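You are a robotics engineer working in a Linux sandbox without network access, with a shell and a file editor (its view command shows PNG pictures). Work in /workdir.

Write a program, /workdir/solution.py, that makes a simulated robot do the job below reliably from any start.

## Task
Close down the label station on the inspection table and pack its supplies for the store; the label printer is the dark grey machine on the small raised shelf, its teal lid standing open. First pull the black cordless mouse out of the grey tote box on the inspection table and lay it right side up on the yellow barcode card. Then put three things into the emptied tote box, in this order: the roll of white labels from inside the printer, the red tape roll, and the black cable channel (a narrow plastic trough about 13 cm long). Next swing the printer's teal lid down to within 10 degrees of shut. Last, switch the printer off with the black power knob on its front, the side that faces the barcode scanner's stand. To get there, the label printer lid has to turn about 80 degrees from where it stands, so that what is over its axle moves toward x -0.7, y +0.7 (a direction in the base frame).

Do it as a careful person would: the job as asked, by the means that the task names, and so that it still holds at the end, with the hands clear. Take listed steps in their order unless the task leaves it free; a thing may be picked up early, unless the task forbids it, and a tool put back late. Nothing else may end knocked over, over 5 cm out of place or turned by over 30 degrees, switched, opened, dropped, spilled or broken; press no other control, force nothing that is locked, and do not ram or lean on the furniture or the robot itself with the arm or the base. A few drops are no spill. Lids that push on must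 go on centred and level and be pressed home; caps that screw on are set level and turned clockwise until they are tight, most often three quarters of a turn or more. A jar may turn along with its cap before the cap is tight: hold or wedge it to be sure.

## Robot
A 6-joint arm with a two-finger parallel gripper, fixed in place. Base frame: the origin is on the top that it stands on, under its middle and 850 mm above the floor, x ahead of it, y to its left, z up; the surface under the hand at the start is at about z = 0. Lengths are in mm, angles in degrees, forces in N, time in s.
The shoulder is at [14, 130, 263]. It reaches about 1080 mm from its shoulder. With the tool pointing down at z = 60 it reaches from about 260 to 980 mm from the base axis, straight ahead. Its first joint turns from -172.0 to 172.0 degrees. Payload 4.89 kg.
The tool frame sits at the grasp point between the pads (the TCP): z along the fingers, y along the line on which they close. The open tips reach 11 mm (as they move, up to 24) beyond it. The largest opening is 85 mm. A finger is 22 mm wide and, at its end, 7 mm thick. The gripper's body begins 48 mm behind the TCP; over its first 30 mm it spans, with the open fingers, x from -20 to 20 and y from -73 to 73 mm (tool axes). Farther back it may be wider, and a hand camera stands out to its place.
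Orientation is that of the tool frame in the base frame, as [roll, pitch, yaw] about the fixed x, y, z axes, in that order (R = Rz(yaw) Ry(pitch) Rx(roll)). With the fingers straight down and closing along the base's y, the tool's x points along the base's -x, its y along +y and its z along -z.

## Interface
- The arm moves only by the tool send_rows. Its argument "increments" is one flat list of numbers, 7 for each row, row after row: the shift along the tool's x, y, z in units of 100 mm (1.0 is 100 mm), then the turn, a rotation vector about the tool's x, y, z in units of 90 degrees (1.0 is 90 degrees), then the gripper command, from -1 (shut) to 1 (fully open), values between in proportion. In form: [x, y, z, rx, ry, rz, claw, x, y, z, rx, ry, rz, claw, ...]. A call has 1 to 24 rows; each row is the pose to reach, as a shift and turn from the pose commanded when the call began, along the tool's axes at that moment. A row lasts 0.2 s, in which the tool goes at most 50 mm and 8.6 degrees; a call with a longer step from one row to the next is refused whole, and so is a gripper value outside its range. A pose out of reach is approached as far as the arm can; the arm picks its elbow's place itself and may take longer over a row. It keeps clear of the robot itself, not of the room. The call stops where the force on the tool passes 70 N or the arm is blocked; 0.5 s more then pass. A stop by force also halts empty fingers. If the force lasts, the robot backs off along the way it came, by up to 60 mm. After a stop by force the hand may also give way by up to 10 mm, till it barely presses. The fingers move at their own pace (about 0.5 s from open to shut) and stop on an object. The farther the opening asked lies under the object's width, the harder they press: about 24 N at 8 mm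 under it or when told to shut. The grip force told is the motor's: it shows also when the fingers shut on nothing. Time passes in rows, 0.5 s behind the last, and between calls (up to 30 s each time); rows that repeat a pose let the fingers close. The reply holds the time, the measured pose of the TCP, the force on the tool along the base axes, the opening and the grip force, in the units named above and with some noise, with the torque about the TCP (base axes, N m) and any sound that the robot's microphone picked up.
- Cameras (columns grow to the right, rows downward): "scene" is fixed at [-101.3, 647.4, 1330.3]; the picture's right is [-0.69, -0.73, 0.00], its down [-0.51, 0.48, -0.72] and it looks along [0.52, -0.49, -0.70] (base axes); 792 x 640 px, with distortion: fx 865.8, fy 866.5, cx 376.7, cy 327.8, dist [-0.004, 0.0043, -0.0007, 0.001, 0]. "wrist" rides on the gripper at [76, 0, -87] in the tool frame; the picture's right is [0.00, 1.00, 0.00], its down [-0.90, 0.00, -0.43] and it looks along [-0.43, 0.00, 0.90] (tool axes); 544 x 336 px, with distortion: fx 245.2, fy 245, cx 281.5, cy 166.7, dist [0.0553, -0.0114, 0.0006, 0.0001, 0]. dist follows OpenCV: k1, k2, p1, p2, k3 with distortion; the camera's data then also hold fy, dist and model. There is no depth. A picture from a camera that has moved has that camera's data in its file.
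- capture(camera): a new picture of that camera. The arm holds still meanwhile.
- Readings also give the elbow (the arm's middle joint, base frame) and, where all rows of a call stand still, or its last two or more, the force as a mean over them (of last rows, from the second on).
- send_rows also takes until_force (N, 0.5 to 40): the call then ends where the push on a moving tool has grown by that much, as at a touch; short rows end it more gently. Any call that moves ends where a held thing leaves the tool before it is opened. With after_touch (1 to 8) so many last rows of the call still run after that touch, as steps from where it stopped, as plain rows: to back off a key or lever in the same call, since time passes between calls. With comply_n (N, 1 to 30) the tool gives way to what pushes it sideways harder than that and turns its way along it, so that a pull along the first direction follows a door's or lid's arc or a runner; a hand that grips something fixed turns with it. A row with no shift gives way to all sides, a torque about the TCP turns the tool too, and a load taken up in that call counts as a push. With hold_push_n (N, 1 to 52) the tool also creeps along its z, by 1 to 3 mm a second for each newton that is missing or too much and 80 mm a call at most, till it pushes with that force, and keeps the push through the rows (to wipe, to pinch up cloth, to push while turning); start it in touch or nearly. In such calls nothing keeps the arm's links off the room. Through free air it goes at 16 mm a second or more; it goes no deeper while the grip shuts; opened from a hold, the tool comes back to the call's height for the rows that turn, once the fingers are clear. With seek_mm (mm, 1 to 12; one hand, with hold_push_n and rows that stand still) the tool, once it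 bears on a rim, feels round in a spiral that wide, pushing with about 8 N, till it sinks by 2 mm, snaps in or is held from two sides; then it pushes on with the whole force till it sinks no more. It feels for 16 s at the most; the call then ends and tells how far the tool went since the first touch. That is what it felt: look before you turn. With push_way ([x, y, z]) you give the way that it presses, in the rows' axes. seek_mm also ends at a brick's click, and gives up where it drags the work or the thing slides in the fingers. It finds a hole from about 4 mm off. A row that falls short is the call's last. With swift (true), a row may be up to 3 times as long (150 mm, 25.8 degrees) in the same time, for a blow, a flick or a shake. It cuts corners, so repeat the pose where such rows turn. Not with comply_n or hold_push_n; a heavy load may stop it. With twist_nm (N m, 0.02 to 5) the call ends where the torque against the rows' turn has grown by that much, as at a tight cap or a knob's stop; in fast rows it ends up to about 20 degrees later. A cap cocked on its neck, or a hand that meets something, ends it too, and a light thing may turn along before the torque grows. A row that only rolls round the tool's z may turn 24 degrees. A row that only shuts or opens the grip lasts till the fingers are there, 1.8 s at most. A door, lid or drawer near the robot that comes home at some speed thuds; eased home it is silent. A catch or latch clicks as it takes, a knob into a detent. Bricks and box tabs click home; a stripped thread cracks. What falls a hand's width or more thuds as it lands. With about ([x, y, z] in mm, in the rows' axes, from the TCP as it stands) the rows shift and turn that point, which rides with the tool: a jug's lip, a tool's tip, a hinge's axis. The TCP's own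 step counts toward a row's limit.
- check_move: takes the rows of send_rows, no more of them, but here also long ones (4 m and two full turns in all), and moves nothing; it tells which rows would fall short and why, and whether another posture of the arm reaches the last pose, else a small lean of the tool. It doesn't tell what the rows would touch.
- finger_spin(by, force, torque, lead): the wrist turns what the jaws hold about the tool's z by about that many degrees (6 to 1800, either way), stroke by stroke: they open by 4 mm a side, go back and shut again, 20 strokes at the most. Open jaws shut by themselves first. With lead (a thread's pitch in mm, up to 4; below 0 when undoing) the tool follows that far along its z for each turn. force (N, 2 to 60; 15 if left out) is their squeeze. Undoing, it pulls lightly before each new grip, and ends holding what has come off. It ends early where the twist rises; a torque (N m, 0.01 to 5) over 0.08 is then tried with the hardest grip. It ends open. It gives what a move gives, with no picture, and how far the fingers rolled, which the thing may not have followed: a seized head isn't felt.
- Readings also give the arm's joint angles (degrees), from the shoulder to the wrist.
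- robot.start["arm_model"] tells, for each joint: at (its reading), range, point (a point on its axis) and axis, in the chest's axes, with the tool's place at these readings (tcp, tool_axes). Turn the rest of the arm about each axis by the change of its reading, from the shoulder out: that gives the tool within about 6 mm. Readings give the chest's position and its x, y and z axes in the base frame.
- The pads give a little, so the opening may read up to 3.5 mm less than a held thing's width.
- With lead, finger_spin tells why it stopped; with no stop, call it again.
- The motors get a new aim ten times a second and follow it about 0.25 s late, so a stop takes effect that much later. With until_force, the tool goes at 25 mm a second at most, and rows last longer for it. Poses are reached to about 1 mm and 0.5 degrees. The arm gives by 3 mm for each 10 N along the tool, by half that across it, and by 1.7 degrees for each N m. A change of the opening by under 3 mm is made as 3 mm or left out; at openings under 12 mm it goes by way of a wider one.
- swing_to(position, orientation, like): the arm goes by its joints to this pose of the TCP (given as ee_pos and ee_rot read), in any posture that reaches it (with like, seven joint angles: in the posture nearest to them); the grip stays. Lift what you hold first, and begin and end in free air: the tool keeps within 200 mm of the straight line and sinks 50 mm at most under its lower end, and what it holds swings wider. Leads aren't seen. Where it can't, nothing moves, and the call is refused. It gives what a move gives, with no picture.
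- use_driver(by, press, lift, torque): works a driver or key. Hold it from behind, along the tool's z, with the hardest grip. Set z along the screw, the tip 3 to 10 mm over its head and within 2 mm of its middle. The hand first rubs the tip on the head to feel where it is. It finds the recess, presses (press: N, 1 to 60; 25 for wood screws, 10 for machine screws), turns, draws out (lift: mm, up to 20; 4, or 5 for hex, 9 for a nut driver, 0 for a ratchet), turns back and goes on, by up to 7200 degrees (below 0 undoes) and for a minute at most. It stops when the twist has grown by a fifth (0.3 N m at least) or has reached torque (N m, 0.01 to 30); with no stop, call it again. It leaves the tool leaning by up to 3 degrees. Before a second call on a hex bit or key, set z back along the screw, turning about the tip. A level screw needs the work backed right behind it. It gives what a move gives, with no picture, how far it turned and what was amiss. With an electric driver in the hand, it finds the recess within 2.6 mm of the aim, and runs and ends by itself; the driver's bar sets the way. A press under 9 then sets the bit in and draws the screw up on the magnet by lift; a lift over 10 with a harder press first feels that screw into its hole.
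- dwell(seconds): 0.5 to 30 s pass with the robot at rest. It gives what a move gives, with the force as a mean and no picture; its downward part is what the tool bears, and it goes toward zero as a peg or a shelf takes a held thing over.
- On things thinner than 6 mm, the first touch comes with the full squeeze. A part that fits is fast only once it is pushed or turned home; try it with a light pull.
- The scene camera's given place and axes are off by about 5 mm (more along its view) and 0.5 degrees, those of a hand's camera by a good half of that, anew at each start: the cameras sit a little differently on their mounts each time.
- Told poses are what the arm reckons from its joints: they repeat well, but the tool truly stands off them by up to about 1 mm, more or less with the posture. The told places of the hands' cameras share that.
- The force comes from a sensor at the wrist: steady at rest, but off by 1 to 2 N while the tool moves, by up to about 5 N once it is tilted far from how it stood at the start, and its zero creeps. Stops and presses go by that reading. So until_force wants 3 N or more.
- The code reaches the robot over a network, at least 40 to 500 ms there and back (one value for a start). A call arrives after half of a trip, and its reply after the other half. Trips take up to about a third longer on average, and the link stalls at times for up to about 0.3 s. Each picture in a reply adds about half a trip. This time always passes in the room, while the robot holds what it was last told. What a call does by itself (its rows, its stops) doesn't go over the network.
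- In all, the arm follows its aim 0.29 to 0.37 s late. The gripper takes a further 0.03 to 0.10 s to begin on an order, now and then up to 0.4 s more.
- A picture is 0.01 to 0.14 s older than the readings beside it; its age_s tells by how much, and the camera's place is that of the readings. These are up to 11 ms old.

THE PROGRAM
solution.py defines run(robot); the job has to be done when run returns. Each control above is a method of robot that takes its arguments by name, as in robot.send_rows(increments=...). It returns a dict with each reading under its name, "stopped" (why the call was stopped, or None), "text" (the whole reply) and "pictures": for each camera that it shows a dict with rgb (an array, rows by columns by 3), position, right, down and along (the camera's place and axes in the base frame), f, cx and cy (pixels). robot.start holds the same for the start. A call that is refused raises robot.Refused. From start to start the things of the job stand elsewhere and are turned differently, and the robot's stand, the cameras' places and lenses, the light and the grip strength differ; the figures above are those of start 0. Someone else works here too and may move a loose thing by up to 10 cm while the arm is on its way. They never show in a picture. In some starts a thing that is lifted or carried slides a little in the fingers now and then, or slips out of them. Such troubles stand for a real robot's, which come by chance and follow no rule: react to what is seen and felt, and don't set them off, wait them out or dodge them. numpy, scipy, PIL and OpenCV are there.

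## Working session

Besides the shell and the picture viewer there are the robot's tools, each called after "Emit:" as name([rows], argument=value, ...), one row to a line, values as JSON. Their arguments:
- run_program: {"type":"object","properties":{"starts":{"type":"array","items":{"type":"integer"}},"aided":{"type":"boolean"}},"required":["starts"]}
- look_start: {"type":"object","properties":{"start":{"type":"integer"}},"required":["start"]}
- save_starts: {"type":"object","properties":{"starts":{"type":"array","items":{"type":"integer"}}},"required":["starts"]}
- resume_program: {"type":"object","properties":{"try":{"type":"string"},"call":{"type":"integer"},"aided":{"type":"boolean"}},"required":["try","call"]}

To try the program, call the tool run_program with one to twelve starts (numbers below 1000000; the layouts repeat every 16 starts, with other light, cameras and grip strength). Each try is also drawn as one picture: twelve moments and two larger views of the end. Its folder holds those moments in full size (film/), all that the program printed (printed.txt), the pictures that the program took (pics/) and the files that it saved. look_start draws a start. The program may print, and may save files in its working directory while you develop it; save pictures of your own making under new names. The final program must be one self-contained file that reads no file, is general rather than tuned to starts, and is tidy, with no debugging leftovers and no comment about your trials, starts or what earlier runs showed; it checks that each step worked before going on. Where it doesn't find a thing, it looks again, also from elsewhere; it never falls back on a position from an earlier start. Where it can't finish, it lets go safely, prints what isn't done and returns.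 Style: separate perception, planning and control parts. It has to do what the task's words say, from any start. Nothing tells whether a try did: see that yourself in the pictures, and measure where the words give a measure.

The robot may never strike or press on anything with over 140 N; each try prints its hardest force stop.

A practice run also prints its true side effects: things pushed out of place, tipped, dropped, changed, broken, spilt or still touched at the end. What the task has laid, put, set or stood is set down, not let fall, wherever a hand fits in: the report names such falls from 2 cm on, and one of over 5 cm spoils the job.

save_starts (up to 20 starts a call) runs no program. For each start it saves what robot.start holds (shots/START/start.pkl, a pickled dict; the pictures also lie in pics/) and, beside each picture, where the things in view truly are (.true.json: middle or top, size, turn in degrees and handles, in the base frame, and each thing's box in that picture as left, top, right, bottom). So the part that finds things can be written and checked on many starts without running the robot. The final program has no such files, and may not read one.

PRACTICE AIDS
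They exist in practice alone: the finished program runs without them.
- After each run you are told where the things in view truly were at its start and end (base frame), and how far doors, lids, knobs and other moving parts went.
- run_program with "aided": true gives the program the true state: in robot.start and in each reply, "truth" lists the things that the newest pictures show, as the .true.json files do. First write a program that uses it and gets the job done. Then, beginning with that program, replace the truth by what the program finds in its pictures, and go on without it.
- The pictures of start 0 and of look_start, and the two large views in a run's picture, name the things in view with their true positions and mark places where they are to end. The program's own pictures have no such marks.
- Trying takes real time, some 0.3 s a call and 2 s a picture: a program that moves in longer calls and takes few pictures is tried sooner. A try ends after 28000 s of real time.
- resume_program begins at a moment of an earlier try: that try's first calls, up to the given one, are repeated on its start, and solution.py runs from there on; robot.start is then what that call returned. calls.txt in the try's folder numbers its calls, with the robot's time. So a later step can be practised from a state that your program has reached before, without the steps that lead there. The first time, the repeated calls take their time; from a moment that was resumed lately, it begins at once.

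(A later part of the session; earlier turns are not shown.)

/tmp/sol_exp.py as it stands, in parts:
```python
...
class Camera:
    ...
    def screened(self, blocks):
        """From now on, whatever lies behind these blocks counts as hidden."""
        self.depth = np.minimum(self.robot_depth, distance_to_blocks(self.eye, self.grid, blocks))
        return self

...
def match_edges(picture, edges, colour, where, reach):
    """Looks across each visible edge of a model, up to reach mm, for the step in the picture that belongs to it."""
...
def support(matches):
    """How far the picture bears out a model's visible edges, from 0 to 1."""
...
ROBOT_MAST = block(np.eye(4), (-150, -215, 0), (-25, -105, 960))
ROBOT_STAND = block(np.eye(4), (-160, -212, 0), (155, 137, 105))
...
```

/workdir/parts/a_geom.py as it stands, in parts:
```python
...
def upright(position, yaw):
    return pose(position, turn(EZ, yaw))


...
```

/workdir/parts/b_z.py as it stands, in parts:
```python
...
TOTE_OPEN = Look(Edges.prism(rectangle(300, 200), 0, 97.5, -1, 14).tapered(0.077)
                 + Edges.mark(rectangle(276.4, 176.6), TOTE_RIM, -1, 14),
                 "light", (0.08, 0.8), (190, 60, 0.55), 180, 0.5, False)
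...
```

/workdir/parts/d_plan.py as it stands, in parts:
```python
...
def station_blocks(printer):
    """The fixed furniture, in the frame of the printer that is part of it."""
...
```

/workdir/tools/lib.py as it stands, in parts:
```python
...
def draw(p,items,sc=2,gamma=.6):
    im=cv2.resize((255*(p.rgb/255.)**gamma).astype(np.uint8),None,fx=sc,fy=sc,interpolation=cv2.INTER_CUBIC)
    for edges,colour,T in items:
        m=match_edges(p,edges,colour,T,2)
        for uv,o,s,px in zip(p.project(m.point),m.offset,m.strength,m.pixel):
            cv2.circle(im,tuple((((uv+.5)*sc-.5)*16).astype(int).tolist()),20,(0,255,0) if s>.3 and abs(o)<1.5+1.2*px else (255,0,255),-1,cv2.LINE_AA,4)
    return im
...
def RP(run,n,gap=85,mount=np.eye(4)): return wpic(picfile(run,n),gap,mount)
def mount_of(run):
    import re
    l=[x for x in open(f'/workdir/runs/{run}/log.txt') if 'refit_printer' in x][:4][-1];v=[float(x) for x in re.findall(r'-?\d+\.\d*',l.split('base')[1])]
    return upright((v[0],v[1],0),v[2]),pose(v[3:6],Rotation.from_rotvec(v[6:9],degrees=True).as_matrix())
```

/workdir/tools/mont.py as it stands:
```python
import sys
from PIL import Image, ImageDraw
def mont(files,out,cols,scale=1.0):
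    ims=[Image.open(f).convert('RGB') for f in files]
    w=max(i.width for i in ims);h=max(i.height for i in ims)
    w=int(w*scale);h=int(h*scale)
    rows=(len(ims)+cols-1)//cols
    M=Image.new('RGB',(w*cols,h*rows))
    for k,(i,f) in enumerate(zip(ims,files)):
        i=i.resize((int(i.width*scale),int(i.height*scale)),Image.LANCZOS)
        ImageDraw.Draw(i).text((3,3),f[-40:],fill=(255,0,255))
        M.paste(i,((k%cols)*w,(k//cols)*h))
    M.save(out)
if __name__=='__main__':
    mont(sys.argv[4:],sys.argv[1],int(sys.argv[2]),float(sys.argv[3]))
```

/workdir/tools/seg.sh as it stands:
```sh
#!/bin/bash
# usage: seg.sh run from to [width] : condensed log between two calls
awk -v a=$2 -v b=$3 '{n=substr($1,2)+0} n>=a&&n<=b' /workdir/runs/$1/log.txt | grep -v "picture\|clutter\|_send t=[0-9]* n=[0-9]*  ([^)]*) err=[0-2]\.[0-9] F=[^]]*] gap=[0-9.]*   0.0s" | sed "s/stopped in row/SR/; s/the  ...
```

```bash
cd /workdir && tools/seg.sh 023_start117 150 215 170 | grep -v "red tape\|cable channel"; echo; for s in 112 120 123; do echo == $s; grep -n "FLIPPED\|SLIP\|slide_out\|False\|70 N\|blocked" runs/023_start$s/log.txt | grep -v "plan_pick" | cut -c1-150; done
```

```text
[150] tote box (-260.2,-284.2,0.0|-0)0.95/1.0 (-260.2,-284.2,0.0|-0)0.95/1.0 (-260.1,-285.8,0.0|179)0.95/0.9
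[150] plan_pick mouse tilt -32 cost 14.9 (-150.6,-677.6,29.1|-63,t32) False
[152] still_there tote box False q=(0.38, (0.62), array([5.5, 0. ]))
[154] tote box (-260.4,-284.3,0.0|-0)0.95/1.0 (-260.4,-284.3,0.0|-0)0.95/1.0 (-258.0,-289.4,0.0|177)0.86/0.9
[156] mouse (-167.2,-644.0,0.0|117)1.00/1.0#1 (-167.2,-644.0,0.0|117)1.00/1.0#1 (-182.1,-614.5,0.0|117)0.17/1.0#1
[156] plan_pick mouse tilt -32 cost 14.1 (-150.4,-677.3,29.1|-63,t32) False
[156] plan_pick mouse tilt -32 cost 14.1 (-150.4,-677.3,29.1|-63,t32) False
[158] still_there tote box False q=(0.39, (0.62), array([5.9, 0.3]))
[160] tote box (-260.4,-284.4,0.0|-0)0.95/1.0 (-260.4,-284.4,0.0|-0)0.95/1.0 (-257.5,-289.7,0.0|177)0.85/0.9
[160] plan_pick mouse tilt -32 cost 14.9 (-150.4,-677.3,29.1|-63,t32) False
[162] still_there tote box False q=(0.42, (0.62), array([6.2, 0. ]))
[164] tote box (-260.2,-284.5,0.0|-0)0.94/1.0 (-260.2,-284.5,0.0|-0)0.94/1.0 (-249.0,-280.1,0.0|177)0.76/0.9
[166] mouse (-167.1,-644.1,0.0|117)1.00/1.0#1 (-167.1,-644.1,0.0|117)1.00/1.0#1 (-182.5,-613.4,0.0|116)0.16/1.0#1
[166] plan_pick mouse tilt -32 cost 14.1 (-150.3,-677.4,29.1|-63,t32) False
[166] plan_pick mouse tilt -32 cost 14.1 (-150.3,-677.4,29.1|-63,t32) False
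[168] still_there tote box False q=(0.41, (0.63), array([6.6, 0.1]))
[169] t=1100 n=18  (-238.8,-250.7,312.4|-118,t21) err=3.3  gap=82.0  
[170] tote box (-260.1,-284.2,0.0|-0)0.95/1.0 (-260.1,-284.2,0.0|-0)0.95/1.0 (-256.5,-293.4,0.0|175)0.76/0.9
[170] plan_pick mouse tilt -32 cost 14.9 (-150.3,-677.4,29.1|-63,t32) False
[172] still_there tote box False q=(0.36, (0.62), array([5.4, 0.1]))
[174] tote box (-260.2,-284.4,0.0|-0)0.94/1.0 (-260.2,-284.4,0.0|-0)0.94/1.0 (-258.3,-289.2,0.0|177)0.87/0.9
[176] mouse (-167.2,-644.2,0.0|117)1.00/1.0#1 (-167.2,-644.2,0.0|117)1.00/1.0#1 (-173.8,-631.1,0.0|117)0.29/1.0#1
[176] plan_pick mouse tilt -32 cost 14.1 (-150.4,-677.5,29.1|-63,t32) False
[179] t=1164 n=18 {'uf': 8} (-167.2,-644.4,63.8|176) err=0.3  gap=0.0  
[180] t=1166 n=9 {'uf': 4} (-167.2,-644.8,59.0|176) err=11.0  gap=0.0 SR 5: Fh 
[181] t=1168 n=6 {'hold_push_n': 5, 'push_way': [-0.0017453283658983086, -0.00174532570761188, 0.9999969538288952]} (-165.2,-643.2,58.9|177) err=27.4  gap=0.0 SR 3: the f
[182] slide_out mouse True
[184] mouse (-165.6,-643.9,0.0|117)1.00/1.0#1 (-165.6,-643.9,0.0|117)1.00/1.0#1 (-132.1,-656.3,0.0|28)0.31/0.7
[184] plan_pick mouse tilt -32 cost 14.1 (-148.7,-677.2,29.1|-63,t32) False
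[185] plan_pick mouse tilt -32 cost 14.1 (-148.7,-677.2,29.1|-63,t32) False
[187] still_there tote box False q=(0.39, (0.62), array([5.6, 0.2]))
[189] tote box (-260.3,-284.2,0.0|-0)0.95/1.0 (-260.3,-284.2,0.0|-0)0.95/1.0 (-258.7,-288.9,0.0|177)0.88/0.9
[189] plan_pick mouse tilt -32 cost 14.9 (-148.7,-677.2,29.1|-63,t32) False
[191] still_there tote box False q=(0.4, (0.62), array([6.2, 0.1]))
[193] tote box (-260.5,-284.4,0.0|-0)0.94/1.0 (-260.5,-284.4,0.0|-0)0.94/1.0 (-257.3,-290.4,0.0|176)0.83/1.0
[195] mouse (-165.7,-644.1,0.0|117)1.00/1.0#1 (-165.7,-644.1,0.0|117)1.00/1.0#1 (-179.6,-616.6,0.0|117)0.17/1.0#1
[195] plan_pick mouse tilt -32 cost 14.1 (-148.8,-677.4,29.1|-63,t32) False
[195] plan_pick mouse tilt -32 cost 14.1 (-148.8,-677.4,29.1|-63,t32) False
[197] still_there tote box False q=(0.44, (0.63), array([5.4, 0.1]))
[199] tote box (-260.3,-284.5,0.0|-0)0.95/1.0 (-260.3,-284.5,0.0|-0)0.95/1.0 (-256.5,-294.2,0.0|175)0.74/0.9
[199] plan_pick mouse tilt -32 cost 14.9 (-148.8,-677.4,29.1|-63,t32) False
[201] still_there tote box False q=(0.41, (0.62), array([5.2, 0.1]))
[203] tote box (-260.5,-284.2,0.0|-0)0.94/1.0 (-260.5,-284.2,0.0|-0)0.94/1.0 (-257.9,-290.2,0.0|177)0.82/1.0
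[205] mouse (-165.8,-644.1,0.0|117)1.00/1.0#1 (-165.8,-644.1,0.0|117)1.00/1.0#1 (-179.2,-627.5,0.0|98)0.22/1.0#1
[205] plan_pick mouse tilt -32 cost 14.1 (-148.9,-677.4,29.1|-63,t32) False
[208] t=1368 n=18 {'uf': 8} (-165.1,-644.2,63.7|177) err=0.8  gap=0.0  
[209] t=1370 n=9 {'uf': 4} (-164.8,-644.1,58.9|177) err=11.0  gap=0.0 SR 5: Fh 
[210] t=1372 n=6 {'hold_push_n': 5, 'push_way': [0.0017453283658983092, -0.0034906460986588493, 0.9999923845803572]} (-144.2,-623.4,58.9|177) err=0.8  gap=0.0  
[211] slide_out mouse True
[213] mouse (-146.3,-625.0,0.0|117)1.00/1.0#1 (-146.3,-625.0,0.0|117)1.00/1.0#1 (-143.0,-623.4,0.0|125)0.50/1.0#1
[213] plan_pick mouse tilt -32 cost 14.1 (-129.3,-658.2,29.1|-63,t32) False
[214] plan_pick mouse tilt -32 cost 14.1 (-129.3,-658.2,29.1|-63,t32) False

== 112
45:[22] SLIP mouse at (-259.8,-254.9,163.9|90,t10)
159:[92] still_there tote box False q=(0.21, np.float64(0.36), array([157.3,  65. ])) 0.0s
172:[98] still_there tote box False q=(0.38, np.float64(0.43), array([259.9,  59.4])) 0.0s
210:[121] FLIPPED
== 120
113:[59] FLIPPED
118:[62] still_there tote box False q=(0.87, np.float64(0.22), array([30.5,  0. ])) 0.0s
133:[68] still_there tote box False q=(0.89, np.float64(0.24), array([38.5,  0.2])) 0.0s
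142:[72] still_there tote box False q=(0.92, np.float64(0.24), array([38.9,  0.1])) 0.0s
171:[85] still_there tote box False q=(0.51, np.float64(0.26), array([67.9,  0.2])) 0.0s
180:[89] still_there tote box False q=(0.6, np.float64(0.25), array([59.3,  0.1])) 0.0s
195:[95] still_there tote box False q=(0.9, np.float64(0.25), array([55.5,  0.3])) 0.0s
204:[99] still_there tote box False q=(0.66, np.float64(0.25), array([52.2,  0.3])) 0.0s
223:[109] slide_out mouse True 0.5s
245:[119] still_there tote box False q=(0.88, np.float64(0.26), array([54.9,  0.1])) 0.0s
254:[123] still_there tote box False q=(0.73, np.float64(0.26), array([63.9,  0.3])) 0.0s
269:[129] still_there tote box False q=(0.76, np.float64(0.25), array([61.7,  0.3])) 0.1s
278:[133] still_there tote box False q=(0.73, np.float64(0.25), array([56.8,  0.2])) 0.1s
297:[143] slide_out mouse True 0.6s
== 123
111:[63] FLIPPED
126:[72] slide_out mouse True 0.5s
136:[77] still_there tote box False q=(0.89, np.float64(0.17), array([13.6,  1. ])) 0.0s
```

```bash
cd /workdir && grep -n "^\[18[01]\] _send" runs/023_start117/log.txt | cut -c1-400; grep -n "^18[0-2]\b" runs/023_start117/calls.txt | cut -c1-400; cat runs/023_start117/printed.txt | tail -5; tools/seg.sh 023_start123 63 100 150 | grep -v "red tape\|cable channel"
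```

```text
379:[180] _send t=1166 n=9 {'until_force': 4} (-167.2,-644.8,59.0|176,t0) err=11.0 F=[-0.2, 0.4, 0.9] gap=0.0 stopped in row 5: the force on the tool changed by as much as was asked; th  0.0s
380:[181] _send t=1168 n=6 {'hold_push_n': 5, 'push_way': [-0.0017453283658983086, -0.00174532570761188, 0.9999969538288952]} (-165.2,-643.2,58.9|177,t0) err=27.4 F=[0.0, 0.5, 0.0] gap=0.0 stopped in row 3: the force on the tool passed its limit at 70 N (the readi  0.0s
180:180 1166.5 s send_rows
181:181 1167.8 s send_rows
182:182 1171.3 s send_rows
flipped
laid
['stops so far: 1, the hardest at 70 N'] calls 258 wall 4477 cpu 1040
[63] mouse (-221.0,-575.4,0.0|29)1.00/1.0#1 (-214.1,-556.6,0.0|174)0.26/1.0 (-241.0,-566.1,0.0|68)0.23/1.0
[63] FLIPPED
[64] plan_pick mouse tilt -32 cost 37.5 (-187.5,-558.8,33.2|34,t33) True
[66] mouse (-220.7,-575.5,0.0|-151)1.00/1.0#1 (-220.7,-575.5,0.0|29)1.00/1.0#1 (-222.5,-576.5,0.0|29)1.00/1.0#1
[66] plan_pick mouse tilt -32 cost 37.3 (-187.2,-559.0,33.2|34,t33) True
[69] t=279 n=18 {'uf': 8} (-220.5,-575.4,64.1|-151) err=0.2  gap=0.0  
[70] t=281 n=10 {'uf': 4} (-220.7,-575.7,59.1|-151) err=11.1  gap=0.0 SR 5: Fh 
[71] t=283 n=6 {'hold_push_n': 5, 'push_way': [0.0017453283658983086, -0.0034906460986588493, 0.9999923845803572]} (-212.1,-605.1,59.0|-151) err=0.9  
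[72] slide_out mouse True
[74] mouse (-214.1,-600.6,0.0|-152)0.93/1.0#1 (-214.1,-600.6,0.0|28)0.93/1.0#1 (-214.1,-600.6,0.0|28)0.93/1.0#1
[74] plan_pick mouse tilt -32 cost 14.7 (-181.2,-582.9,29.1|28,t32) False
[75] plan_pick mouse tilt -32 cost 14.7 (-181.2,-582.9,29.1|28,t32) False
[77] still_there tote box False q=(0.89, (0.17), array([13.6,  1. ]))
[79] tote box (-260.5,-284.6,0.0|-0)0.91/0.9 (-260.5,-284.6,0.0|-0)0.91/0.9 (-260.9,-287.3,0.0|1)0.88/0.9
[79] plan_pick mouse tilt -32 cost 14.5 (-181.2,-582.9,29.1|28,t32) False
[81] still_there tote box True q=(0.85, (0.18), array([1.6, 0.4]))
[81] mouse (-215.2,-600.5,0.0|-152)0.98/1.0#1 (-215.3,-600.5,-0.0|28)0.98/1.0#1 (-197.6,-591.0,-0.0|28)0.35/1.0#1
[81] plan_pick mouse tilt -32 cost 13.9 (-182.3,-582.9,29.1|28,t32) False
[83] t=362 n=24 {'uf': 8} (-183.2,-582.0,29.4|28,t32) err=1.3  gap=81.8  
[89] barcode card (-218.3,-553.8,0.0|-9)1.00/0.8 (-218.3,-553.8,0.0|171)1.00/0.8 (-209.8,-544.9,0.0|149)0.64/0.8
[91] still_there barcode card True q=(1.0, (0.21), array([0.7, 0.2]))
[92] t=394 n=24 {'uf': 8} (-220.0,-554.9,103.5|-144,t86) err=0.9  gap=60.1  
[93] t=395 n=3 {'uf': 8} (-227.9,-560.0,97.9|-144,t86) err=0.9  gap=60.1  
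[94] t=398 n=23 {'uf': 5} (-227.8,-560.1,87.9|-144,t86) err=32.6  gap=60.1 SR 7: Fh 
[97] set_down True
[99] mouse (-203.7,-576.8,0.0|50)0.98/1.0 (-189.0,-557.1,0.0|50)0.24/1.0#1 (-230.4,-607.7,0.0|51)0.19/1.0#1
[100] plan_pick mouse tilt 0 cost 4.8 (-211.3,-586.0,22.1|50) False
```

```bash
cd /workdir && cat parts/b_z.py
```

```text
# ======================================================================================
# Perception: how the things look, and finding them
# ======================================================================================

# How a thing looks in one way of resting, with the origin under its middle and x along its length:
#   edges, colour   its edges and the colour map they show in
#   band            the range of that map on the thing
#   core            the side and height of a square over its middle, and the least share of it within the band
#   period          the turn about z after which it looks the same (0: any)
#   sure            the quality that puts a sighting beyond doubt
#   solid           whether the band reaches all its edges
#   test            a further test that a sighting has to pass
Look = namedtuple("Look", "edges colour band core period sure solid test", defaults=(0.75, True, None))
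Sighting = namedtuple("Sighting", "pose look quality share")

ON_SIDE = pose((0, 0, 0), np.column_stack([EX, EZ, -EY]))
FRONT = pose((0, 0, 0), np.column_stack([-EY, EZ, -EX]))


def lacks_wheel(picture, mouse):
    """Whether both ends of the mouse are in view, and neither has the bright wheel in its dark slot."""
    spots = np.array([(x, y, 33) for x in (-30, 30) for y in range(-8, 9)])
    probes = place(mouse, spots[:, None, None] + [[(x, y, 0) for x in (-4, 0, 4)] for y in (0, -5.5, 5.5)])
    wheel, left, right = picture.sample("light", probes).mean(axis=2).T
    return picture.shows(probes).all() and step_strength("light", wheel, np.maximum(left, right)).max() < 0.3


TOTE_RIM = 100
TOTE_OPEN = Look(Edges.prism(rectangle(300, 200), 0, 97.5, -1, 14).tapered(0.077)
                 + Edges.mark(rectangle(276.4, 176.6), TOTE_RIM, -1, 14),
                 "light", (0.08, 0.8), (190, 60, 0.55), 180, 0.5, False)
CARD_FLAT = Look(Edges.mark(rectangle(99.6, 64.6), 1, 1), "yellow", (0.4, 2), (60, 1, 0.25), 180, 0.65, False)

MOUSE_UPRIGHT = Look(Edges.prism(rectangle(109.2, 59.2, 9), 6, 18, -1), "light", (-1, 0.42), (48, 20, 0.8), 180,
                     test=lambda picture, where: not lacks_wheel(picture, where))
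MOUSE_UPTURNED = MOUSE_UPRIGHT._replace(edges=MOUSE_UPRIGHT.edges.moved(pose(10 * EZ)), test=lacks_wheel)

TAPE_FLAT = Look(Edges.prism(circle(33.7), 1, 19, 1) + Edges.mark(circle(20.7), 19, -1),
                 "red", (0.4, 2), (66, 11, 0.35), 0, 0.75, False)
TAPE_ON_EDGE = Look(Edges.prism(circle(33.7), -9, 9, 1).moved(shifted(ON_SIDE, 34 * EZ)),
                    "red", (0.4, 2), (36, 45, 0.35), 180)

CHANNEL_FLAT = Look(Edges.prism(rectangle(129, 25.3), 2, 16, -1), "light", (-1, 0.35), (18, 14, 0.7), 180)
CHANNEL_UPTURNED = CHANNEL_FLAT._replace(edges=CHANNEL_FLAT.edges.moved(pose(8 * EZ)))
CHANNEL_ON_SIDE = Look(Edges.prism(rectangle(129, 14), 6.5, 32.5, -1), "light", (-1, 0.35), (12, 22, 0.7), 180, 0.8)

ROLL_AXLE = shifted(ON_SIDE, 38.5 * EZ)
ROLL_COLLARS = Edges.collars(circle(38.4, 24), -27.5, 27.5, 1).moved(ROLL_AXLE)
ROLL_FLANGE = Edges.mark(circle(38.5), 30, -1).moved(ROLL_AXLE)
ROLL_LYING = Look(Edges.prism(circle(38), -27, 27, 1).moved(ROLL_AXLE), "light", (0.5, 2), (40, 46, 0.8), 180, 0.6)
ROLL_IN_SHADE = ROLL_LYING._replace(band=(0.22, 2), sure=0.3)
ROLL_ON_WHITE = Look(ROLL_COLLARS + ROLL_FLANGE + ROLL_FLANGE.moved(upright((0, 0, 0), 180)),
                     "light", (0.7, 2), (36, 60, 0.85), 180, 0.9, False)
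ROLL_ON_END = Look(Edges.mark(circle(38.5), 60, -1) + Edges.mark(circle(12), 60, -1),
                   "light", (-1, 0.65), (48, 60, 0.6), 0, 0.8, False)

# The printer's frame lies on the table under the roll's cradle, x from its front to its back.
PANEL = (Edges.mark(rectangle(47.7, 47.8) + (70, 244), 150.1, 1)
         + Edges.mark(rectangle(91, 24.8) + (-30.2, 330.3), 153.2, 1)
         + Edges.prism(circle(17.9, 12) + (-50.2, 255.2), 150, 154.4, 1, 10)).moved(FRONT)
HOOD = Edges.prism(rectangle(156, 276) + (78, 0), -108, 0, 1, 12)
LAMP, KNOB, HINGE = np.array([-154, 50, 255]), np.array([-163, -70, 240]), np.array([78, 0, 395])
CRADLE = pose((0, 0, 285.5))
KNOB_ON, KNOB_OFF, LID_OPEN = 45, -45, 85


def lid_frame(angle):
    """In the printer's frame: x along the lid from its hinge, z out of its top."""
    return pose(HINGE, turn(EY, angle) @ turn(EZ, 180))


def knob_pointer(angle):
    return turn(EX, angle) @ EZ


def best_apart(poses, scores, count, apart):
    """The best poses that lie some way from each other."""
    chosen = []
    for k in np.argsort(-scores)[:400]:
        if len(chosen) < count and all(np.linalg.norm(poses[k, :3, 3] - t[:3, 3]) > apart for t in chosen):
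            chosen.append(poses[k])
    return chosen


def in_band(look, values):
    return (values > look.band[0]) & (values < look.band[1])


def sighting(picture, look, guess, reaches=(10, 6, 3, 2)):
    fitted, _ = adjust([picture], look.edges, look.colour, guess, reaches)
    matches = match_edges(picture, look.edges, look.colour, fitted, 6 if look is TOTE_OPEN else 4)
    quality = support(matches)
    if quality and look.solid:
        inward = look.edges.sign[0] * (2 + 1.5 * matches.pixel[:, None]) * matches.across
        quality *= np.mean(in_band(look, picture.sample(look.colour, matches.point + inward)))
    if quality and look.test and not look.test(picture, fitted):
        quality = 0.0
    return Sighting(fitted, look, quality, matches.share)


def likelihood(s):
    return s.quality * min(1, s.share / 0.7)


def is_sure(s, picture, least_share):
    return s.quality >= s.look.sure and s.share > least_share and np.linalg.norm(s.pose[:3, 3] - picture.eye) < 560


def level_grid(half, step, height=0.0):
    xs, ys = np.meshgrid(*[np.arange(-h, h + 1, step) for h in half])
    return np.stack([xs, ys, np.full(xs.shape, height)], axis=-1)


def search(picture, look, middle, half, guesses=()):
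    """Sightings of a thing that rests within a level rectangle, the likeliest first."""
    step, yaw_step = (9.0, 5) if look is TOTE_OPEN else (6.0, 10)
    side, height, least_fill = look.core
    spots = place(middle, level_grid(half, step))
    probes = spots + height * EZ
    shown, value = picture.shows(probes), picture.sample(look.colour, probes)
    filled, seen = (ndimage.uniform_filter(mask.astype(float), round(side / step), mode="constant")
                    for mask in (shown & in_band(look, value), shown))
    seeds = spots[filled > least_fill * np.maximum(seen, 0.3)]
    if len(seeds):
        yaws = yaw_of(middle) + np.arange(0, max(look.period, 1), yaw_step)
        poses = np.repeat([upright((0, 0, 0), yaw) for yaw in yaws], len(seeds), axis=0)
        poses[:, :3, 3] = np.tile(seeds, (len(yaws), 1))
        scores = contrast(picture, look.edges.thinned(80), look.colour, poses, 1.1 * step)
        guesses = [*guesses, *best_apart(poses, scores, 5, 20)]
    return sorted((sighting(picture, look, t) for t in guesses), key=likelihood, reverse=True)


def find_printer(picture):
    """The pose of the printer's frame, from its lit lamp and the marks round it, and how sure that is."""
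    glow = (picture.maps["red"] > 0.12) & (picture.maps["light"] > 0.55)
    labels, count = ndimage.label(ndimage.binary_opening(glow, iterations=2))
    poses = []
    for row, column in ndimage.center_of_mass(glow, labels, range(1, count + 1)):
        ray = picture.rays([column, row])
        if ray[2] < -0.1:
            lamp = picture.eye + ray * (LAMP[2] - picture.eye[2]) / ray[2]
            bearing = np.degrees(np.arctan2(ray[1], ray[0]))
            poses += [upright(lamp, bearing + yaw) @ pose(-LAMP) for yaw in range(-66, 67, 3)]
    if not poses:
        return None, 0.0
    poses = np.array(poses)
    guess = poses[np.argmax(contrast(picture, PANEL, "light", poses, 7))]
    fitted, _ = adjust([picture], PANEL, "light", guess)
    return fitted, contrast(picture, PANEL, "light", fitted[None], 6)[0]


def find_roll_in_printer(picture, printer):
    """The pose of the label roll on the printer's deck, or None."""
    for s in search(picture, ROLL_IN_SHADE, printer @ CRADLE, (60, 102)):
        if is_sure(s, picture, 0.6) and place(inverse(printer), s.pose[:3, 3])[0] < 64:
            return s.pose
    return None


def find_lid_angle(picture, printer):
    """How far the lid stands open, and how sure that is."""
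    angles = np.arange(-2, 100)
    scores = contrast(picture, HOOD, "teal", np.array([printer @ lid_frame(a) for a in angles]), 5)
    return angles[np.argmax(ndimage.uniform_filter1d(scores, 3))], scores.max()


def find_knob_angle(picture, printer):
    """Where the white dot on the knob points, and how sure that is."""
    angles = np.arange(KNOB_OFF - 15, KNOB_ON + 16, 3)
    dots = np.array([KNOB + 7.5 * knob_pointer(a) - 14 * EX for a in angles])
    rings = dots[:, None] + place(FRONT, np.c_[circle(4, 8), np.zeros(8)])
    dot, ring = (picture.sample("light", place(printer, points)) for points in (dots, rings))
    scores = dot - np.sort(ring, axis=1)[:, -2]
    return angles[np.argmax(scores)], scores.max()


def lamp_is_lit(picture, printer):
    """None where the lamp isn't in view."""
    points = place(printer, LAMP + place(FRONT, np.c_[circle(8, 8), np.zeros(8)]))
    return bool(np.median(picture.sample("light", points)) > 0.55) if picture.shows(points).all() else None


def stray_yellow(picture, card, step=2.0):
    """The area round a card's supposed place, but outside it, that is as yellow as the card."""
    grid = level_grid((130, 130), step)
    points = place(card, grid)
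    yellow = picture.shows(points) & in_band(CARD_FLAT, picture.sample("yellow", points))
    return np.sum(yellow & np.any(np.abs(grid[..., :2]) > (58, 40), axis=-1)) * step ** 2


def find_clutter(picture, middle, half=150, step=3.0):
    """Points of the table round middle that dark or red things lie on."""
    points = level_grid((half, half), step, 8.0) + middle * (1, 1, 0)
    taken = picture.shows(points) & ((picture.sample("light", points) < 0.42) | (picture.sample("red", points) > 0.6))
    return points[::2, ::2][ndimage.binary_opening(taken, np.ones((3, 3)))[::2, ::2]]


def find_newcomer(pictures, totes, look, step=2.0):
    """Where something of a look's colour came into the tote between two like pictures, clear of its rim; or None."""
    grid = level_grid((148, 98), step, TOTE_RIM)
    points = [place(tote, grid) for tote in totes]
    old, new = (picture.sample(look.colour, p) for picture, p in zip(pictures, points))
    changed = step_strength(look.colour, *(new, old)[::int(look.edges.sign[0])]) > 0.6
    changed &= pictures[0].shows(points[0]) & pictures[1].shows(points[1]) & in_band(look, new)
    changed = ndimage.binary_opening(changed, np.ones((3, 3)))
    on_rim = np.any(np.abs(grid[..., :2]) > (140, 90), axis=-1)
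    if changed.sum() * step ** 2 < 250 or (changed & on_rim).sum() * step ** 2 > 60:
        return None
    ray = points[1][changed].mean(axis=0) - pictures[1].eye
    return pictures[1].eye + ray * (25 - pictures[1].eye[2]) / ray[2]
```

```bash
cd /workdir && cat parts/a_geom.py parts/b_see.py
```

```text
from collections import namedtuple
from itertools import islice, product

import cv2
import numpy as np
from scipy import ndimage, spatial
from scipy.spatial.transform import Rotation

# ======================================================================================
# Geometry (lengths in mm, angles in degrees, poses as 4 x 4 matrices in the base frame)
# ======================================================================================

EX, EY, EZ = np.eye(3)


def unit(v):
    v = np.asarray(v, float)
    return v / np.linalg.norm(v, axis=-1, keepdims=True)


def turn(axis, degrees):
    return Rotation.from_rotvec(unit(axis) * np.radians(degrees)).as_matrix()


def pose(position, rotation=np.eye(3)):
    t = np.eye(4)
    t[:3, :3], t[:3, 3] = rotation, position
    return t


def upright(position, yaw):
    return pose(position, turn(EZ, yaw))


def yaw_of(t):
    return np.degrees(np.arctan2(t[1, 0], t[0, 0]))


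def levelled(t):
    return t if t[2, 2] > 0.99 else upright(t[:3, 3] * (1, 1, 0), yaw_of(t))


def place(t, points):
    return np.asarray(points, float) @ t[:3, :3].T + t[:3, 3]


def inverse(t):
    return pose(-t[:3, :3].T @ t[:3, 3], t[:3, :3].T)


def shifted(t, offset):
    return pose(t[:3, 3] + offset, t[:3, :3])


def backed(t, distance):
    """The tool pose drawn back along its own fingers."""
    return shifted(t, -distance * t[:3, 2])


def swung(point, axis, degrees):
    """The motion that turns things about a line."""
    r = turn(axis, degrees)
    return pose(point - r @ point, r)


def tool_pose(position, pointing, closing):
    z = unit(pointing)
    y = unit(closing - z * np.dot(closing, z))
    return pose(position, np.column_stack([np.cross(y, z), y, z]))


def separation(a, b):
    """Distance and angle between two poses."""
    cosine = (np.trace(a[:3, :3].T @ b[:3, :3]) - 1) / 2
    return np.linalg.norm(a[:3, 3] - b[:3, 3]), np.degrees(np.arccos(np.clip(cosine, -1, 1)))


def nearest(poses, t):
    return int(np.argmin([np.add(*separation(t, other)) for other in poses]))


def partway(a, b, share):
    vector = Rotation.from_matrix(a[:3, :3].T @ b[:3, :3]).as_rotvec()
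    rotation = a[:3, :3] @ Rotation.from_rotvec(share * vector).as_matrix()
    return pose(a[:3, 3] + share * (b[:3, 3] - a[:3, 3]), rotation)


def line(a, b, step=20.0, step_turn=5.0):
    """Poses on the straight way from a (left out) to b."""
    distance, angle = separation(a, b)
    n = max(1, int(np.ceil(max(distance / step, angle / step_turn))))
    return [partway(a, b, k / n) for k in range(1, n + 1)]


def polyline(poses, step=20.0, step_turn=5.0):
    return [t for a, b in zip(poses, poses[1:]) for t in line(a, b, step, step_turn)]


def wrap(angle, period=360.0):
    return (angle + period / 2) % period - period / 2


# ======================================================================================
# Perception: pictures, edge models, and fitting the one to the other
# ======================================================================================

class Camera:
    """A lens at a place: where points fall in its picture, and which of them the robot or a block hides."""

    COARSE = 4

    def __init__(self, data, where, robot_balls):
        self.pose = where
        self.focal, self.centre = np.array([data["f"], data.get("fy", data["f"])]), np.array([data["cx"], data["cy"]])
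        self.dist = np.array(data.get("dist", np.zeros(5)), float)
        self.size = np.array(data["rgb"].shape[1::-1])
        columns, rows = np.meshgrid(*[np.arange(0, n + self.COARSE, self.COARSE) for n in self.size])
        self.grid = self.rays(np.stack([columns, rows], axis=-1))
        self.depth = self.robot_depth = self._ball_depth(robot_balls)

    @staticmethod
    def told_pose(data):
        axes = np.column_stack([data["right"], data["down"], data["along"]])
        return pose(data["position"], Rotation.from_matrix(axes).as_matrix())

    @property
    def eye(self):
        return self.pose[:3, 3]

    def rays(self, pixels):
        flat = ((np.asarray(pixels, float) - self.centre) / self.focal).reshape(-1, 1, 2)
        flat = cv2.undistortPoints(flat, np.eye(3), self.dist)[:, 0]
        return unit(np.c_[flat, np.ones(len(flat))] @ self.pose[:3, :3].T).reshape(np.shape(pixels)[:-1] + (3,))

    def project(self, points):
        local = (points - self.eye) @ self.pose[:3, :3]
        x, y = (np.clip(local[..., k] / np.maximum(local[..., 2], 1e-3), -1.8, 1.8) for k in (0, 1))
        k1, k2, p1, p2, k3 = self.dist
        r2 = x * x + y * y
        gain = 1 + r2 * (k1 + r2 * (k2 + r2 * k3))
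        bent = [x * gain + 2 * p1 * x * y + p2 * (r2 + 2 * x * x), y * gain + 2 * p2 * x * y + p1 * (r2 + 2 * y * y)]
        return np.stack(bent, axis=-1) * self.focal + self.centre

    def shows(self, points):
        pixels = self.project(points)
        inside = np.all((pixels > 3) & (pixels < self.size - 4), axis=-1)
        cells = np.rint(np.clip(pixels, 0, self.size - 1) / self.COARSE).astype(int)
        return inside & (np.linalg.norm(points - self.eye, axis=-1) < self.depth[cells[..., 1], cells[..., 0]] + 8)

    def screened(self, blocks):
        """From now on, whatever lies behind these blocks counts as hidden."""
        self.depth = np.minimum(self.robot_depth, distance_to_blocks(self.eye, self.grid, blocks))
        return self

    def _ball_depth(self, balls):
        depth = np.full(self.grid.shape[:2], np.inf)
        for centre, radius in zip(balls[:, :3] - self.eye, balls[:, 3] + 2):
            if np.linalg.norm(centre) > radius + 15:
                along = self.grid @ centre
                met = (along > 0) & (centre @ centre - along ** 2 < radius ** 2)
                depth[met] = np.minimum(depth[met], along[met] - radius)
        return depth


class Picture(Camera):
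    """A camera with the colour maps of its picture, balanced on the white table."""

    def __init__(self, data, where, robot_balls):
        super().__init__(data, where, robot_balls)
        rgb = cv2.GaussianBlur(data["rgb"].astype(np.float32), (0, 0), 0.7)
        level = rgb.mean(axis=2)
        r, g, b = np.moveaxis(rgb / np.median(rgb[level >= np.percentile(level, 80)], axis=0), 2, 0)
        self.maps = {"light": np.minimum((r + g + b) / 3, 1.3),
                     "red": np.clip(1.8 * (r - np.maximum(g, b)) / (r + 0.15), 0, 1),
                     "yellow": np.clip(1.8 * (np.minimum(r, g) - b) / (g + 0.2), 0, 1),
                     "teal": np.clip(4.0 * (np.minimum(g, b) - r) / (g + 0.05), 0, 1)}

    def sample(self, colour, points):
        pixels = self.project(points)
        return ndimage.map_coordinates(self.maps[colour], [pixels[..., 1], pixels[..., 0]], order=1, mode="nearest")


def distance_to_blocks(origin, rays, blocks):
    """How far rays from one point run until they meet a block."""
    least = np.full(rays.shape[:-1], np.inf)
    for frame, half, rounding in blocks:
        start, way = place(inverse(frame), origin), rays @ frame[:3, :3] + 1e-9
        a, b = (-half - rounding - start) / way, (half + rounding - start) / way
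        near, far = np.minimum(a, b).max(axis=-1), np.maximum(a, b).min(axis=-1)
        least = np.where((near < far) & (near > 0), np.minimum(least, near), least)
    return least


def rectangle(length, width, chamfer=0.0):
    x, y, c = length / 2, width / 2, chamfer
    corners = [(x, c - y), (x, y - c), (x - c, y), (c - x, y), (-x, y - c), (-x, c - y), (c - x, -y), (x - c, -y)]
    return np.array(corners if chamfer else corners[::2], float)


def circle(radius, corners=16):
    angles = 2 * np.pi * np.arange(corners) / corners
    return radius * np.column_stack([np.cos(angles), np.sin(angles)])


class Edges:
    """Points on the edges of a model, each with the normals of the two faces that meet there.

    A point of a mark is seen while its first face is; any other only where it lies on the silhouette.
    Its sign is 1 where the inside is higher in the colour map than the outside, and -1 where it is lower.
    """

    def __init__(self, rows):
        self.rows = np.array(rows, float).reshape(-1, 11)
        self.point, self.first, self.second = self.rows[:, 0:3], self.rows[:, 3:6], self.rows[:, 6:9]
        self.is_mark, self.sign = self.rows[:, 9] > 0, self.rows[:, 10]

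    def __add__(self, other):
        return Edges(np.vstack([self.rows, other.rows]))

    def moved(self, t):
        turned = [normal @ t[:3, :3].T for normal in (self.first, self.second)]
        return Edges(np.column_stack([place(t, self.point), *turned, self.rows[:, 9:]]))

    def thinned(self, count):
        return Edges(self.rows[np.unique(np.linspace(0, len(self.rows) - 1, count).astype(int))])

    @staticmethod
    def _round(corners, step):
        for a, b in zip(corners, np.roll(corners, -1, axis=0)):
            n = max(1, round(np.linalg.norm(b - a) / step))
            for s in (np.arange(n) + 0.5) / n:
                yield a + s * (b - a), np.cross(unit([*(b - a), 0]), EZ)

    @classmethod
    def mark(cls, corners, height, sign, step=5.0):
        """The border of a level patch."""
        return cls([[*p, height, *EZ, *out, 1, sign] for p, out in cls._round(corners, step)])

    @classmethod
    def collars(cls, corners, low, high, sign, step=6.0):
        """The two borders of a band round an upright prism."""
        return cls([[*p, z, *out, *face, 1, sign]
                    for z, face in ((low, -EZ), (high, EZ)) for p, out in cls._round(corners, step)])

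    @classmethod
    def rims(cls, corners, low, high, sign, step=6.0):
        """The edges round the two ends of an upright prism."""
        return cls([[*p, z, *face, *out, 0, sign]
                    for z, face in ((low, -EZ), (high, EZ)) for p, out in cls._round(corners, step)])

    @classmethod
    def flanks(cls, corners, low, high, sign, step=6.0):
        """The upright edges of a prism."""
        sides = np.array([out for _, out in cls._round(corners, np.inf)])
        return cls([[*p, z, *a, *b, 0, sign] for z in np.arange(low + step, high - step / 2, step)
                    for p, a, b in zip(corners, np.roll(sides, 1, axis=0), sides)])

    @classmethod
    def prism(cls, *shape):
        return cls.rims(*shape) + cls.flanks(*shape)

    def tapered(self, slope):
        """The same box with its walls drawn in toward its foot."""
        rows = self.rows.copy()
        rows[:, :2] -= slope * (self.point[:, 2].max() - self.point[:, 2:]) * (self.first + self.second)[:, :2]
        rows[:, [5, 8]] -= slope * (rows[:, [5, 8]] == 0)
        return Edges(rows)

    def seen_from(self, eye, poses):
        """For each pose: the points, the way across each edge to its higher side, and which points are edges."""
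        rotations = poses[:, :3, :3].transpose(0, 2, 1)
        points = self.point @ rotations + poses[:, None, :3, 3]
        view = unit((eye - poses[:, None, :3, 3]) @ poses[:, :3, :3] - self.point)
        a, b = np.sum(view * self.first, axis=-1), np.sum(view * self.second, axis=-1)
        outward = unit((a[..., None] * self.second - b[..., None] * self.first) * np.sign(a)[..., None] + 1e-9)
        return points, -self.sign[:, None] * outward @ rotations, np.where(self.is_mark, a > 0.2, a * b < 0)


def step_strength(colour, high, low):
    return np.clip((high - low) / (high + (0.08 if colour == "light" else 0.3)) / 0.45, -1, 1)


def all_round(values, across, counted):
    """A mean over the edge points in which the side of the model that agrees least weighs half."""
    sides = (unit(across[..., :2] + 1e-9) @ circle(1, 8).T > 0.8) & counted[..., None]
    counts = sides.sum(axis=-2)
    means = np.sum(values[..., None] * sides, axis=-2) / np.maximum(counts, 1)
    mean = np.sum(values * counted, axis=-1) / np.maximum(counted.sum(axis=-1), 1)
    return (mean + np.minimum(np.where(counts >= 2, means, 1).min(axis=-1), mean)) / 2


def contrast(picture, edges, colour, poses, reach):
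    """For each pose: how well the picture shows the model's edges, from 0 to 1, with a leeway of reach."""
    scores = []
    for batch in np.array_split(poses, 1 + len(poses) // 1000):
        points, across, active = edges.seen_from(picture.eye, batch)
        shown = active & picture.shows(points)
        strength = np.zeros(shown.shape)
        sides = (picture.sample(colour, points[shown] + s * across[shown]) for s in (reach, -reach))
        strength[shown] = step_strength(colour, *sides)
        share = shown.sum(axis=1) / np.maximum(active.sum(axis=1), 1)
        scores.append(all_round(strength, across, shown) * np.minimum(share / 0.8, 1))
    return np.concatenate(scores)


Matches = namedtuple("Matches", "point across offset strength pixel share")


def match_edges(picture, edges, colour, where, reach):
    """Looks across each visible edge of a model, up to reach mm, for the step in the picture that belongs to it."""
    points, across, active = (v[0] for v in edges.seen_from(picture.eye, where[None]))
    shown = active & picture.shows(points)
    points, across = points[shown], across[shown]
    pixel = np.linalg.norm(points - picture.eye, axis=1) / picture.focal[0]
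    spacing = np.maximum(pixel / 2, reach / 16)
    offsets = np.arange(-24, 25) * spacing[:, None]
    profile = picture.sample(colour, points[:, None] + offsets[..., None] * across[:, None])
    slope = np.gradient(profile, axis=1)
    limit = np.maximum(reach, 2.5 * pixel)[:, None]
    nearness = (1 - (offsets / limit) ** 2 / 2) * (np.abs(offsets) <= limit)
    k = 4 + np.argmax((slope * nearness)[:, 4:-4], axis=1)
    n = np.arange(len(k))
    before, peak, after = slope[n, k - 1], slope[n, k], slope[n, k + 1]
    between = np.clip((after - before) / np.maximum(2 * (2 * peak - before - after), 1e-6), -0.5, 0.5)
    strength = np.maximum(step_strength(colour, profile[n, k + 4], profile[n, k - 4]), 0)
    share = shown.sum() / max(active.sum(), 1)
    return Matches(points, across, offsets[n, k] + between * spacing, strength, pixel, share)


def support(matches):
    """How far the picture bears out a model's visible edges, from 0 to 1."""
    if len(matches.point) < 8:
        return 0.0
    leeway = 1.3 + 1.2 * matches.pixel + 0.008 * np.linalg.norm(np.ptp(matches.point, axis=0))
    good = np.minimum(2.5 * matches.strength, 1) * (np.abs(matches.offset) < leeway)
    return float(all_round(good, matches.across, np.ones(len(good), bool)))


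def adjust(pictures, edges, colour, where, reaches=(10, 6, 3, 2), mount_spread=None):
    """Slides and turns a model until it lies on its edges in all the pictures.

    With mount_spread (mm, degrees), the camera's place on its mount is fitted too, and the pictures are
    corrected by it. Returns the model's pose and that correction.
    """
    mount, total = np.eye(4), np.zeros(9)
    shift_spread, turn_spread = mount_spread or (1e-6, 1e-6)
    spread = np.r_[300, 300, 2, [shift_spread] * 3, [np.radians(turn_spread)] * 3]
    for reach in reaches:
        found = [match_edges(picture, edges, colour, where, reach) for picture in pictures]
        slopes = np.vstack([np.c_[m.across[:, :2], np.cross(m.point - where[:3, 3], m.across)[:, 2],
                                  -m.across @ p.pose[:3, :3], -np.cross(m.point - p.eye, m.across) @ p.pose[:3, :3]]
                            for m, p in zip(found, pictures)])
        offsets, weights, pixels = np.hstack([[m.offset, m.strength, m.pixel] for m in found])
        step = np.zeros(9)
        for _ in range(6):
            w = weights / pixels ** 2 / (1 + ((offsets - slopes @ step) / np.maximum(pixels, reach / 4)) ** 2)
            step = np.linalg.solve((slopes.T * w) @ slopes + np.diag(spread ** -2.0),
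                                   (slopes.T * w) @ offsets - total / spread ** 2)
        total += step
        where = shifted(swung(where[:3, 3], EZ, np.degrees(step[2])) @ where, (*step[:2], 0))
        if mount_spread:
            change = pose(step[3:6], Rotation.from_rotvec(step[6:]).as_matrix())
            mount = mount @ change
            for picture in pictures:
                picture.pose = picture.pose @ change
    return where, mount
```

```bash
cd /workdir && cat tools/multi.py; cat tools/lib.py | head -70; ls runs/023_start117/pics | head -30
```

```text
import sys;sys.path.insert(0,'/workdir/tools')
from lib import picfile
from mont import mont
import re
def first(run,after,k=0):
    return [int(l[1:l.index(']')]) for l in open(f'/workdir/runs/{run}/log.txt') if 'picture wrist' in l and int(l[1:l.index(']')])>=after][k]
L=[a.split(':') for a in sys.argv[3:]]
mont([picfile(r,first(r,int(n))) for r,n in L],'/workdir/view/a.png',int(sys.argv[1]),float(sys.argv[2]))
import sys,glob,json,os;sys.path.insert(0,'/workdir/tools')
import dev,numpy as np,cv2
for f in sorted(glob.glob('/workdir/parts/[a-z]_*.py')): exec(compile(open(f).read(),f,'exec'),globals())
def Sof(s):
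    R,o=dev.station(s);return pose(o,R)
def tool_of(d):
    # tool pose from told wrist camera
    R=Rotation.from_matrix(np.column_stack([d['right'],d['down'],d['along']])).as_matrix()
    a=np.radians(25.5);C=pose((76,0,-87),np.column_stack([EY,[-np.cos(a),0,-np.sin(a)],[-np.sin(a),0,np.cos(a)]]))
    return pose(d['position'],R)@inverse(C)
def wpic(path,gap=85,mount=np.eye(4)):
    d=dev.loadpic(path);b=moved_balls(tool_of(d),np.vstack([body_balls(gap),finger_balls(gap)]));p=Picture(d,Camera.told_pose(d)@mount,b);p.rgb=d['rgb'];p.path=path;return p
def draw(p,items,sc=2,gamma=.6):
    im=cv2.resize((255*(p.rgb/255.)**gamma).astype(np.uint8),None,fx=sc,fy=sc,interpolation=cv2.INTER_CUBIC)
    for edges,colour,T in items:
        m=match_edges(p,edges,colour,T,2)
        for uv,o,s,px in zip(p.project(m.point),m.offset,m.strength,m.pixel):
            cv2.circle(im,tuple((((uv+.5)*sc-.5)*16).astype(int).tolist()),20,(0,255,0) if s>.3 and abs(o)<1.5+1.2*px else (255,0,255),-1,cv2.LINE_AA,4)
    return im
def bundle(model,x0,sx,groups,colour='light',iters=(8,5,3,2,2,2),sm=(2.5,.3),sp=(.5,.05),fixed=None):
    """groups: list of (pictures, true pose); returns x, per group (pose error, mount)"""
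    x=np.array(x0,float);n=len(x);G=len(groups);tot=np.zeros(n+9*G);T=[g[1].copy() for g in groups]
    spread=np.r_[sx,np.tile([sp[0],sp[0],np.radians(sp[1])]+[sm[0]]*3+[np.radians(sm[1])]*3,G)]
    for reach in iters:
        E=model(x);dE=[(model(x+1e-4*np.eye(n)[i]).point-E.point)/1e-4 for i in range(n)];J=[];r=[];W=[];PX=[]
        for g,(ps,_) in enumerate(groups):
            for p in ps:
                pts,ac,act=(v[0] for v in E.seen_from(p.eye,T[g][None]));sh=act&p.shows(pts);m=match_edges(p,E,colour,T[g],reach)
                j=np.zeros((sh.sum(),n+9*G))
                for i in range(n): j[:,i]=np.sum(dE[i][sh]@T[g][:3,:3].T*m.across,axis=1)
                o=n+9*g;j[:,o:o+3]=np.c_[m.across[:,:2],np.cross(m.point-T[g][:3,3],m.across)[:,2]]
                j[:,o+3:o+9]=-np.c_[m.across@p.pose[:3,:3],np.cross(m.point-p.eye,m.across)@p.pose[:3,:3]]
                J.append(j);r.append(m.offset);W.append(m.strength);PX.append(m.pixel)
        J,r,W,PX=map(np.concatenate,(J,r,W,PX));st=np.zeros(len(tot))
        for _ in range(6):
            w=W/PX**2/(1+((r-J@st)/np.maximum(PX,reach/4))**2);H=(J.T*w)@J+np.diag(spread**-2.);st=np.linalg.solve(H,(J.T*w)@r-tot/spread**2)
        tot+=st;x+=st[:n]
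        for g,(ps,_) in enumerate(groups):
            s=st[n+9*g:n+9*g+9];T[g]=shifted(swung(T[g][:3,3],EZ,np.degrees(s[2]))@T[g],(s[0],s[1],0));c=pose(s[3:6],Rotation.from_rotvec(s[6:]).as_matrix())
            for p in ps: p.pose=p.pose@c
    print('median px',np.median(abs(r/PX)).round(2),'x',x.round(1).tolist(),'sd',np.sqrt(np.diag(np.linalg.inv(H))[:n]).round(1).tolist())
    out=tot[n:].reshape(G,9).copy();out[:,[2,6,7,8]]=np.degrees(out[:,[2,6,7,8]]);return x,out,T
np.set_printoptions(suppress=True,linewidth=200,legacy='1.25')
def spic(s,path=None,start=None):
    st=start or dev.load_start(s);d=st['pictures']['scene'];kin=Kinematics(st);q=np.delete(st['joint angles'],2)
    c,r=kin.arm_balls(q);b=moved_balls(kin.forward(q)[0],body_balls(85));p=Picture(d,Camera.told_pose(d),np.vstack([np.c_[c[0],r],b]));p.rgb=d['rgb'];return p
def tpose(s,name):
    S=Sof(s)
    if name=='cable channel' and s%16==0: return S@upright((138,-123,0),-14)
    for c in('scene','wrist'):
        for t in json.load(open(f'/workdir/shots/{s%16}/pics/000_{c}.true.json'))['things']:
            if t['name']==name:
                p=np.array(t.get('centre',t.get('top')),float)
                if name=='tape roll' and np.linalg.norm(place(inverse(S),p)[:2]-(356,-470))<20: continue
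                p[2]=4 if name=='cordless mouse' else 0
                return upright(p,t['yaw']+90*(name=='cordless mouse'))
def err(T,U,period=180):
    e=inverse(U)@T;return f'({e[0,3]:.1f},{e[1,3]:.1f},{wrap(yaw_of(e),period) if period else 0:.1f})'

def picfile(run,n):
    calls=[int(l.split()[0]) for l in open(f'/workdir/runs/{run}/calls.txt') if 'capture' in l and l.split()[0].isdigit()]
    files=[f for f in sorted(glob.glob(f'/workdir/runs/{run}/pics/*.png')) if '/000_' not in f]
    return files[len(files)-len(calls)+calls.index(n)]
def RP(run,n,gap=85,mount=np.eye(4)): return wpic(picfile(run,n),gap,mount)
def mount_of(run):
    import re
    l=[x for x in open(f'/workdir/runs/{run}/log.txt') if 'refit_printer' in x][:4][-1];v=[float(x) for x in re.findall(r'-?\d+\.\d*',l.split('base')[1])]
    return upright((v[0],v[1],0),v[2]),pose(v[3:6],Rotation.from_rotvec(v[6:9],degrees=True).as_matrix())
000_scene.json
000_scene.png
000_wrist.json
000_wrist.png
003_wrist.json
003_wrist.png
005_wrist.json
005_wrist.png
010_wrist.json
010_wrist.png
013_wrist.json
013_wrist.png
016_wrist.json
016_wrist.png
019_wrist.json
019_wrist.png
023_wrist.json
023_wrist.png
031_wrist.json
031_wrist.png
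033_wrist.json
033_wrist.png
044_wrist.json
044_wrist.png
047_wrist.json
047_wrist.png
052_wrist.json
052_wrist.png
062_wrist.json
062_wrist.png
```

```bash
cd /workdir && cat > /tmp/v.py <<'E'
import sys;sys.path.insert(0,'/workdir/tools')
from lib import *
ims=[]
for run,n in (('023_start117',55),('023_start120',62),('023_start112',92),('023_start112',98)):
    S,m=mount_of(run);p=RP(run,n,82,m);T=S@upright((-260.3,-284.5,0),0)
    p.screened(station_blocks(S)+[ROBOT_MAST,ROBOT_STAND])
    mm=match_edges(p,TOTE_OPEN.edges,'light',T,6);print(run,n,round(support(mm),2),round(mm.share,2),len(mm.point))
    ims.append(draw(p,[(TOTE_OPEN.edges,'light',T)],sc=1.5))
cv2.imwrite('/workdir/view/a.png',np.vstack([np.hstack(ims[:2]),np.hstack(ims[2:])])[...,::-1])
E
python /tmp/v.py
```

```text
023_start117 55 0.39 0.67 55
023_start120 62 0.91 0.19 25
023_start112 92 0.0 0.06 7
023_start112 98 0.0 0.06 7
```

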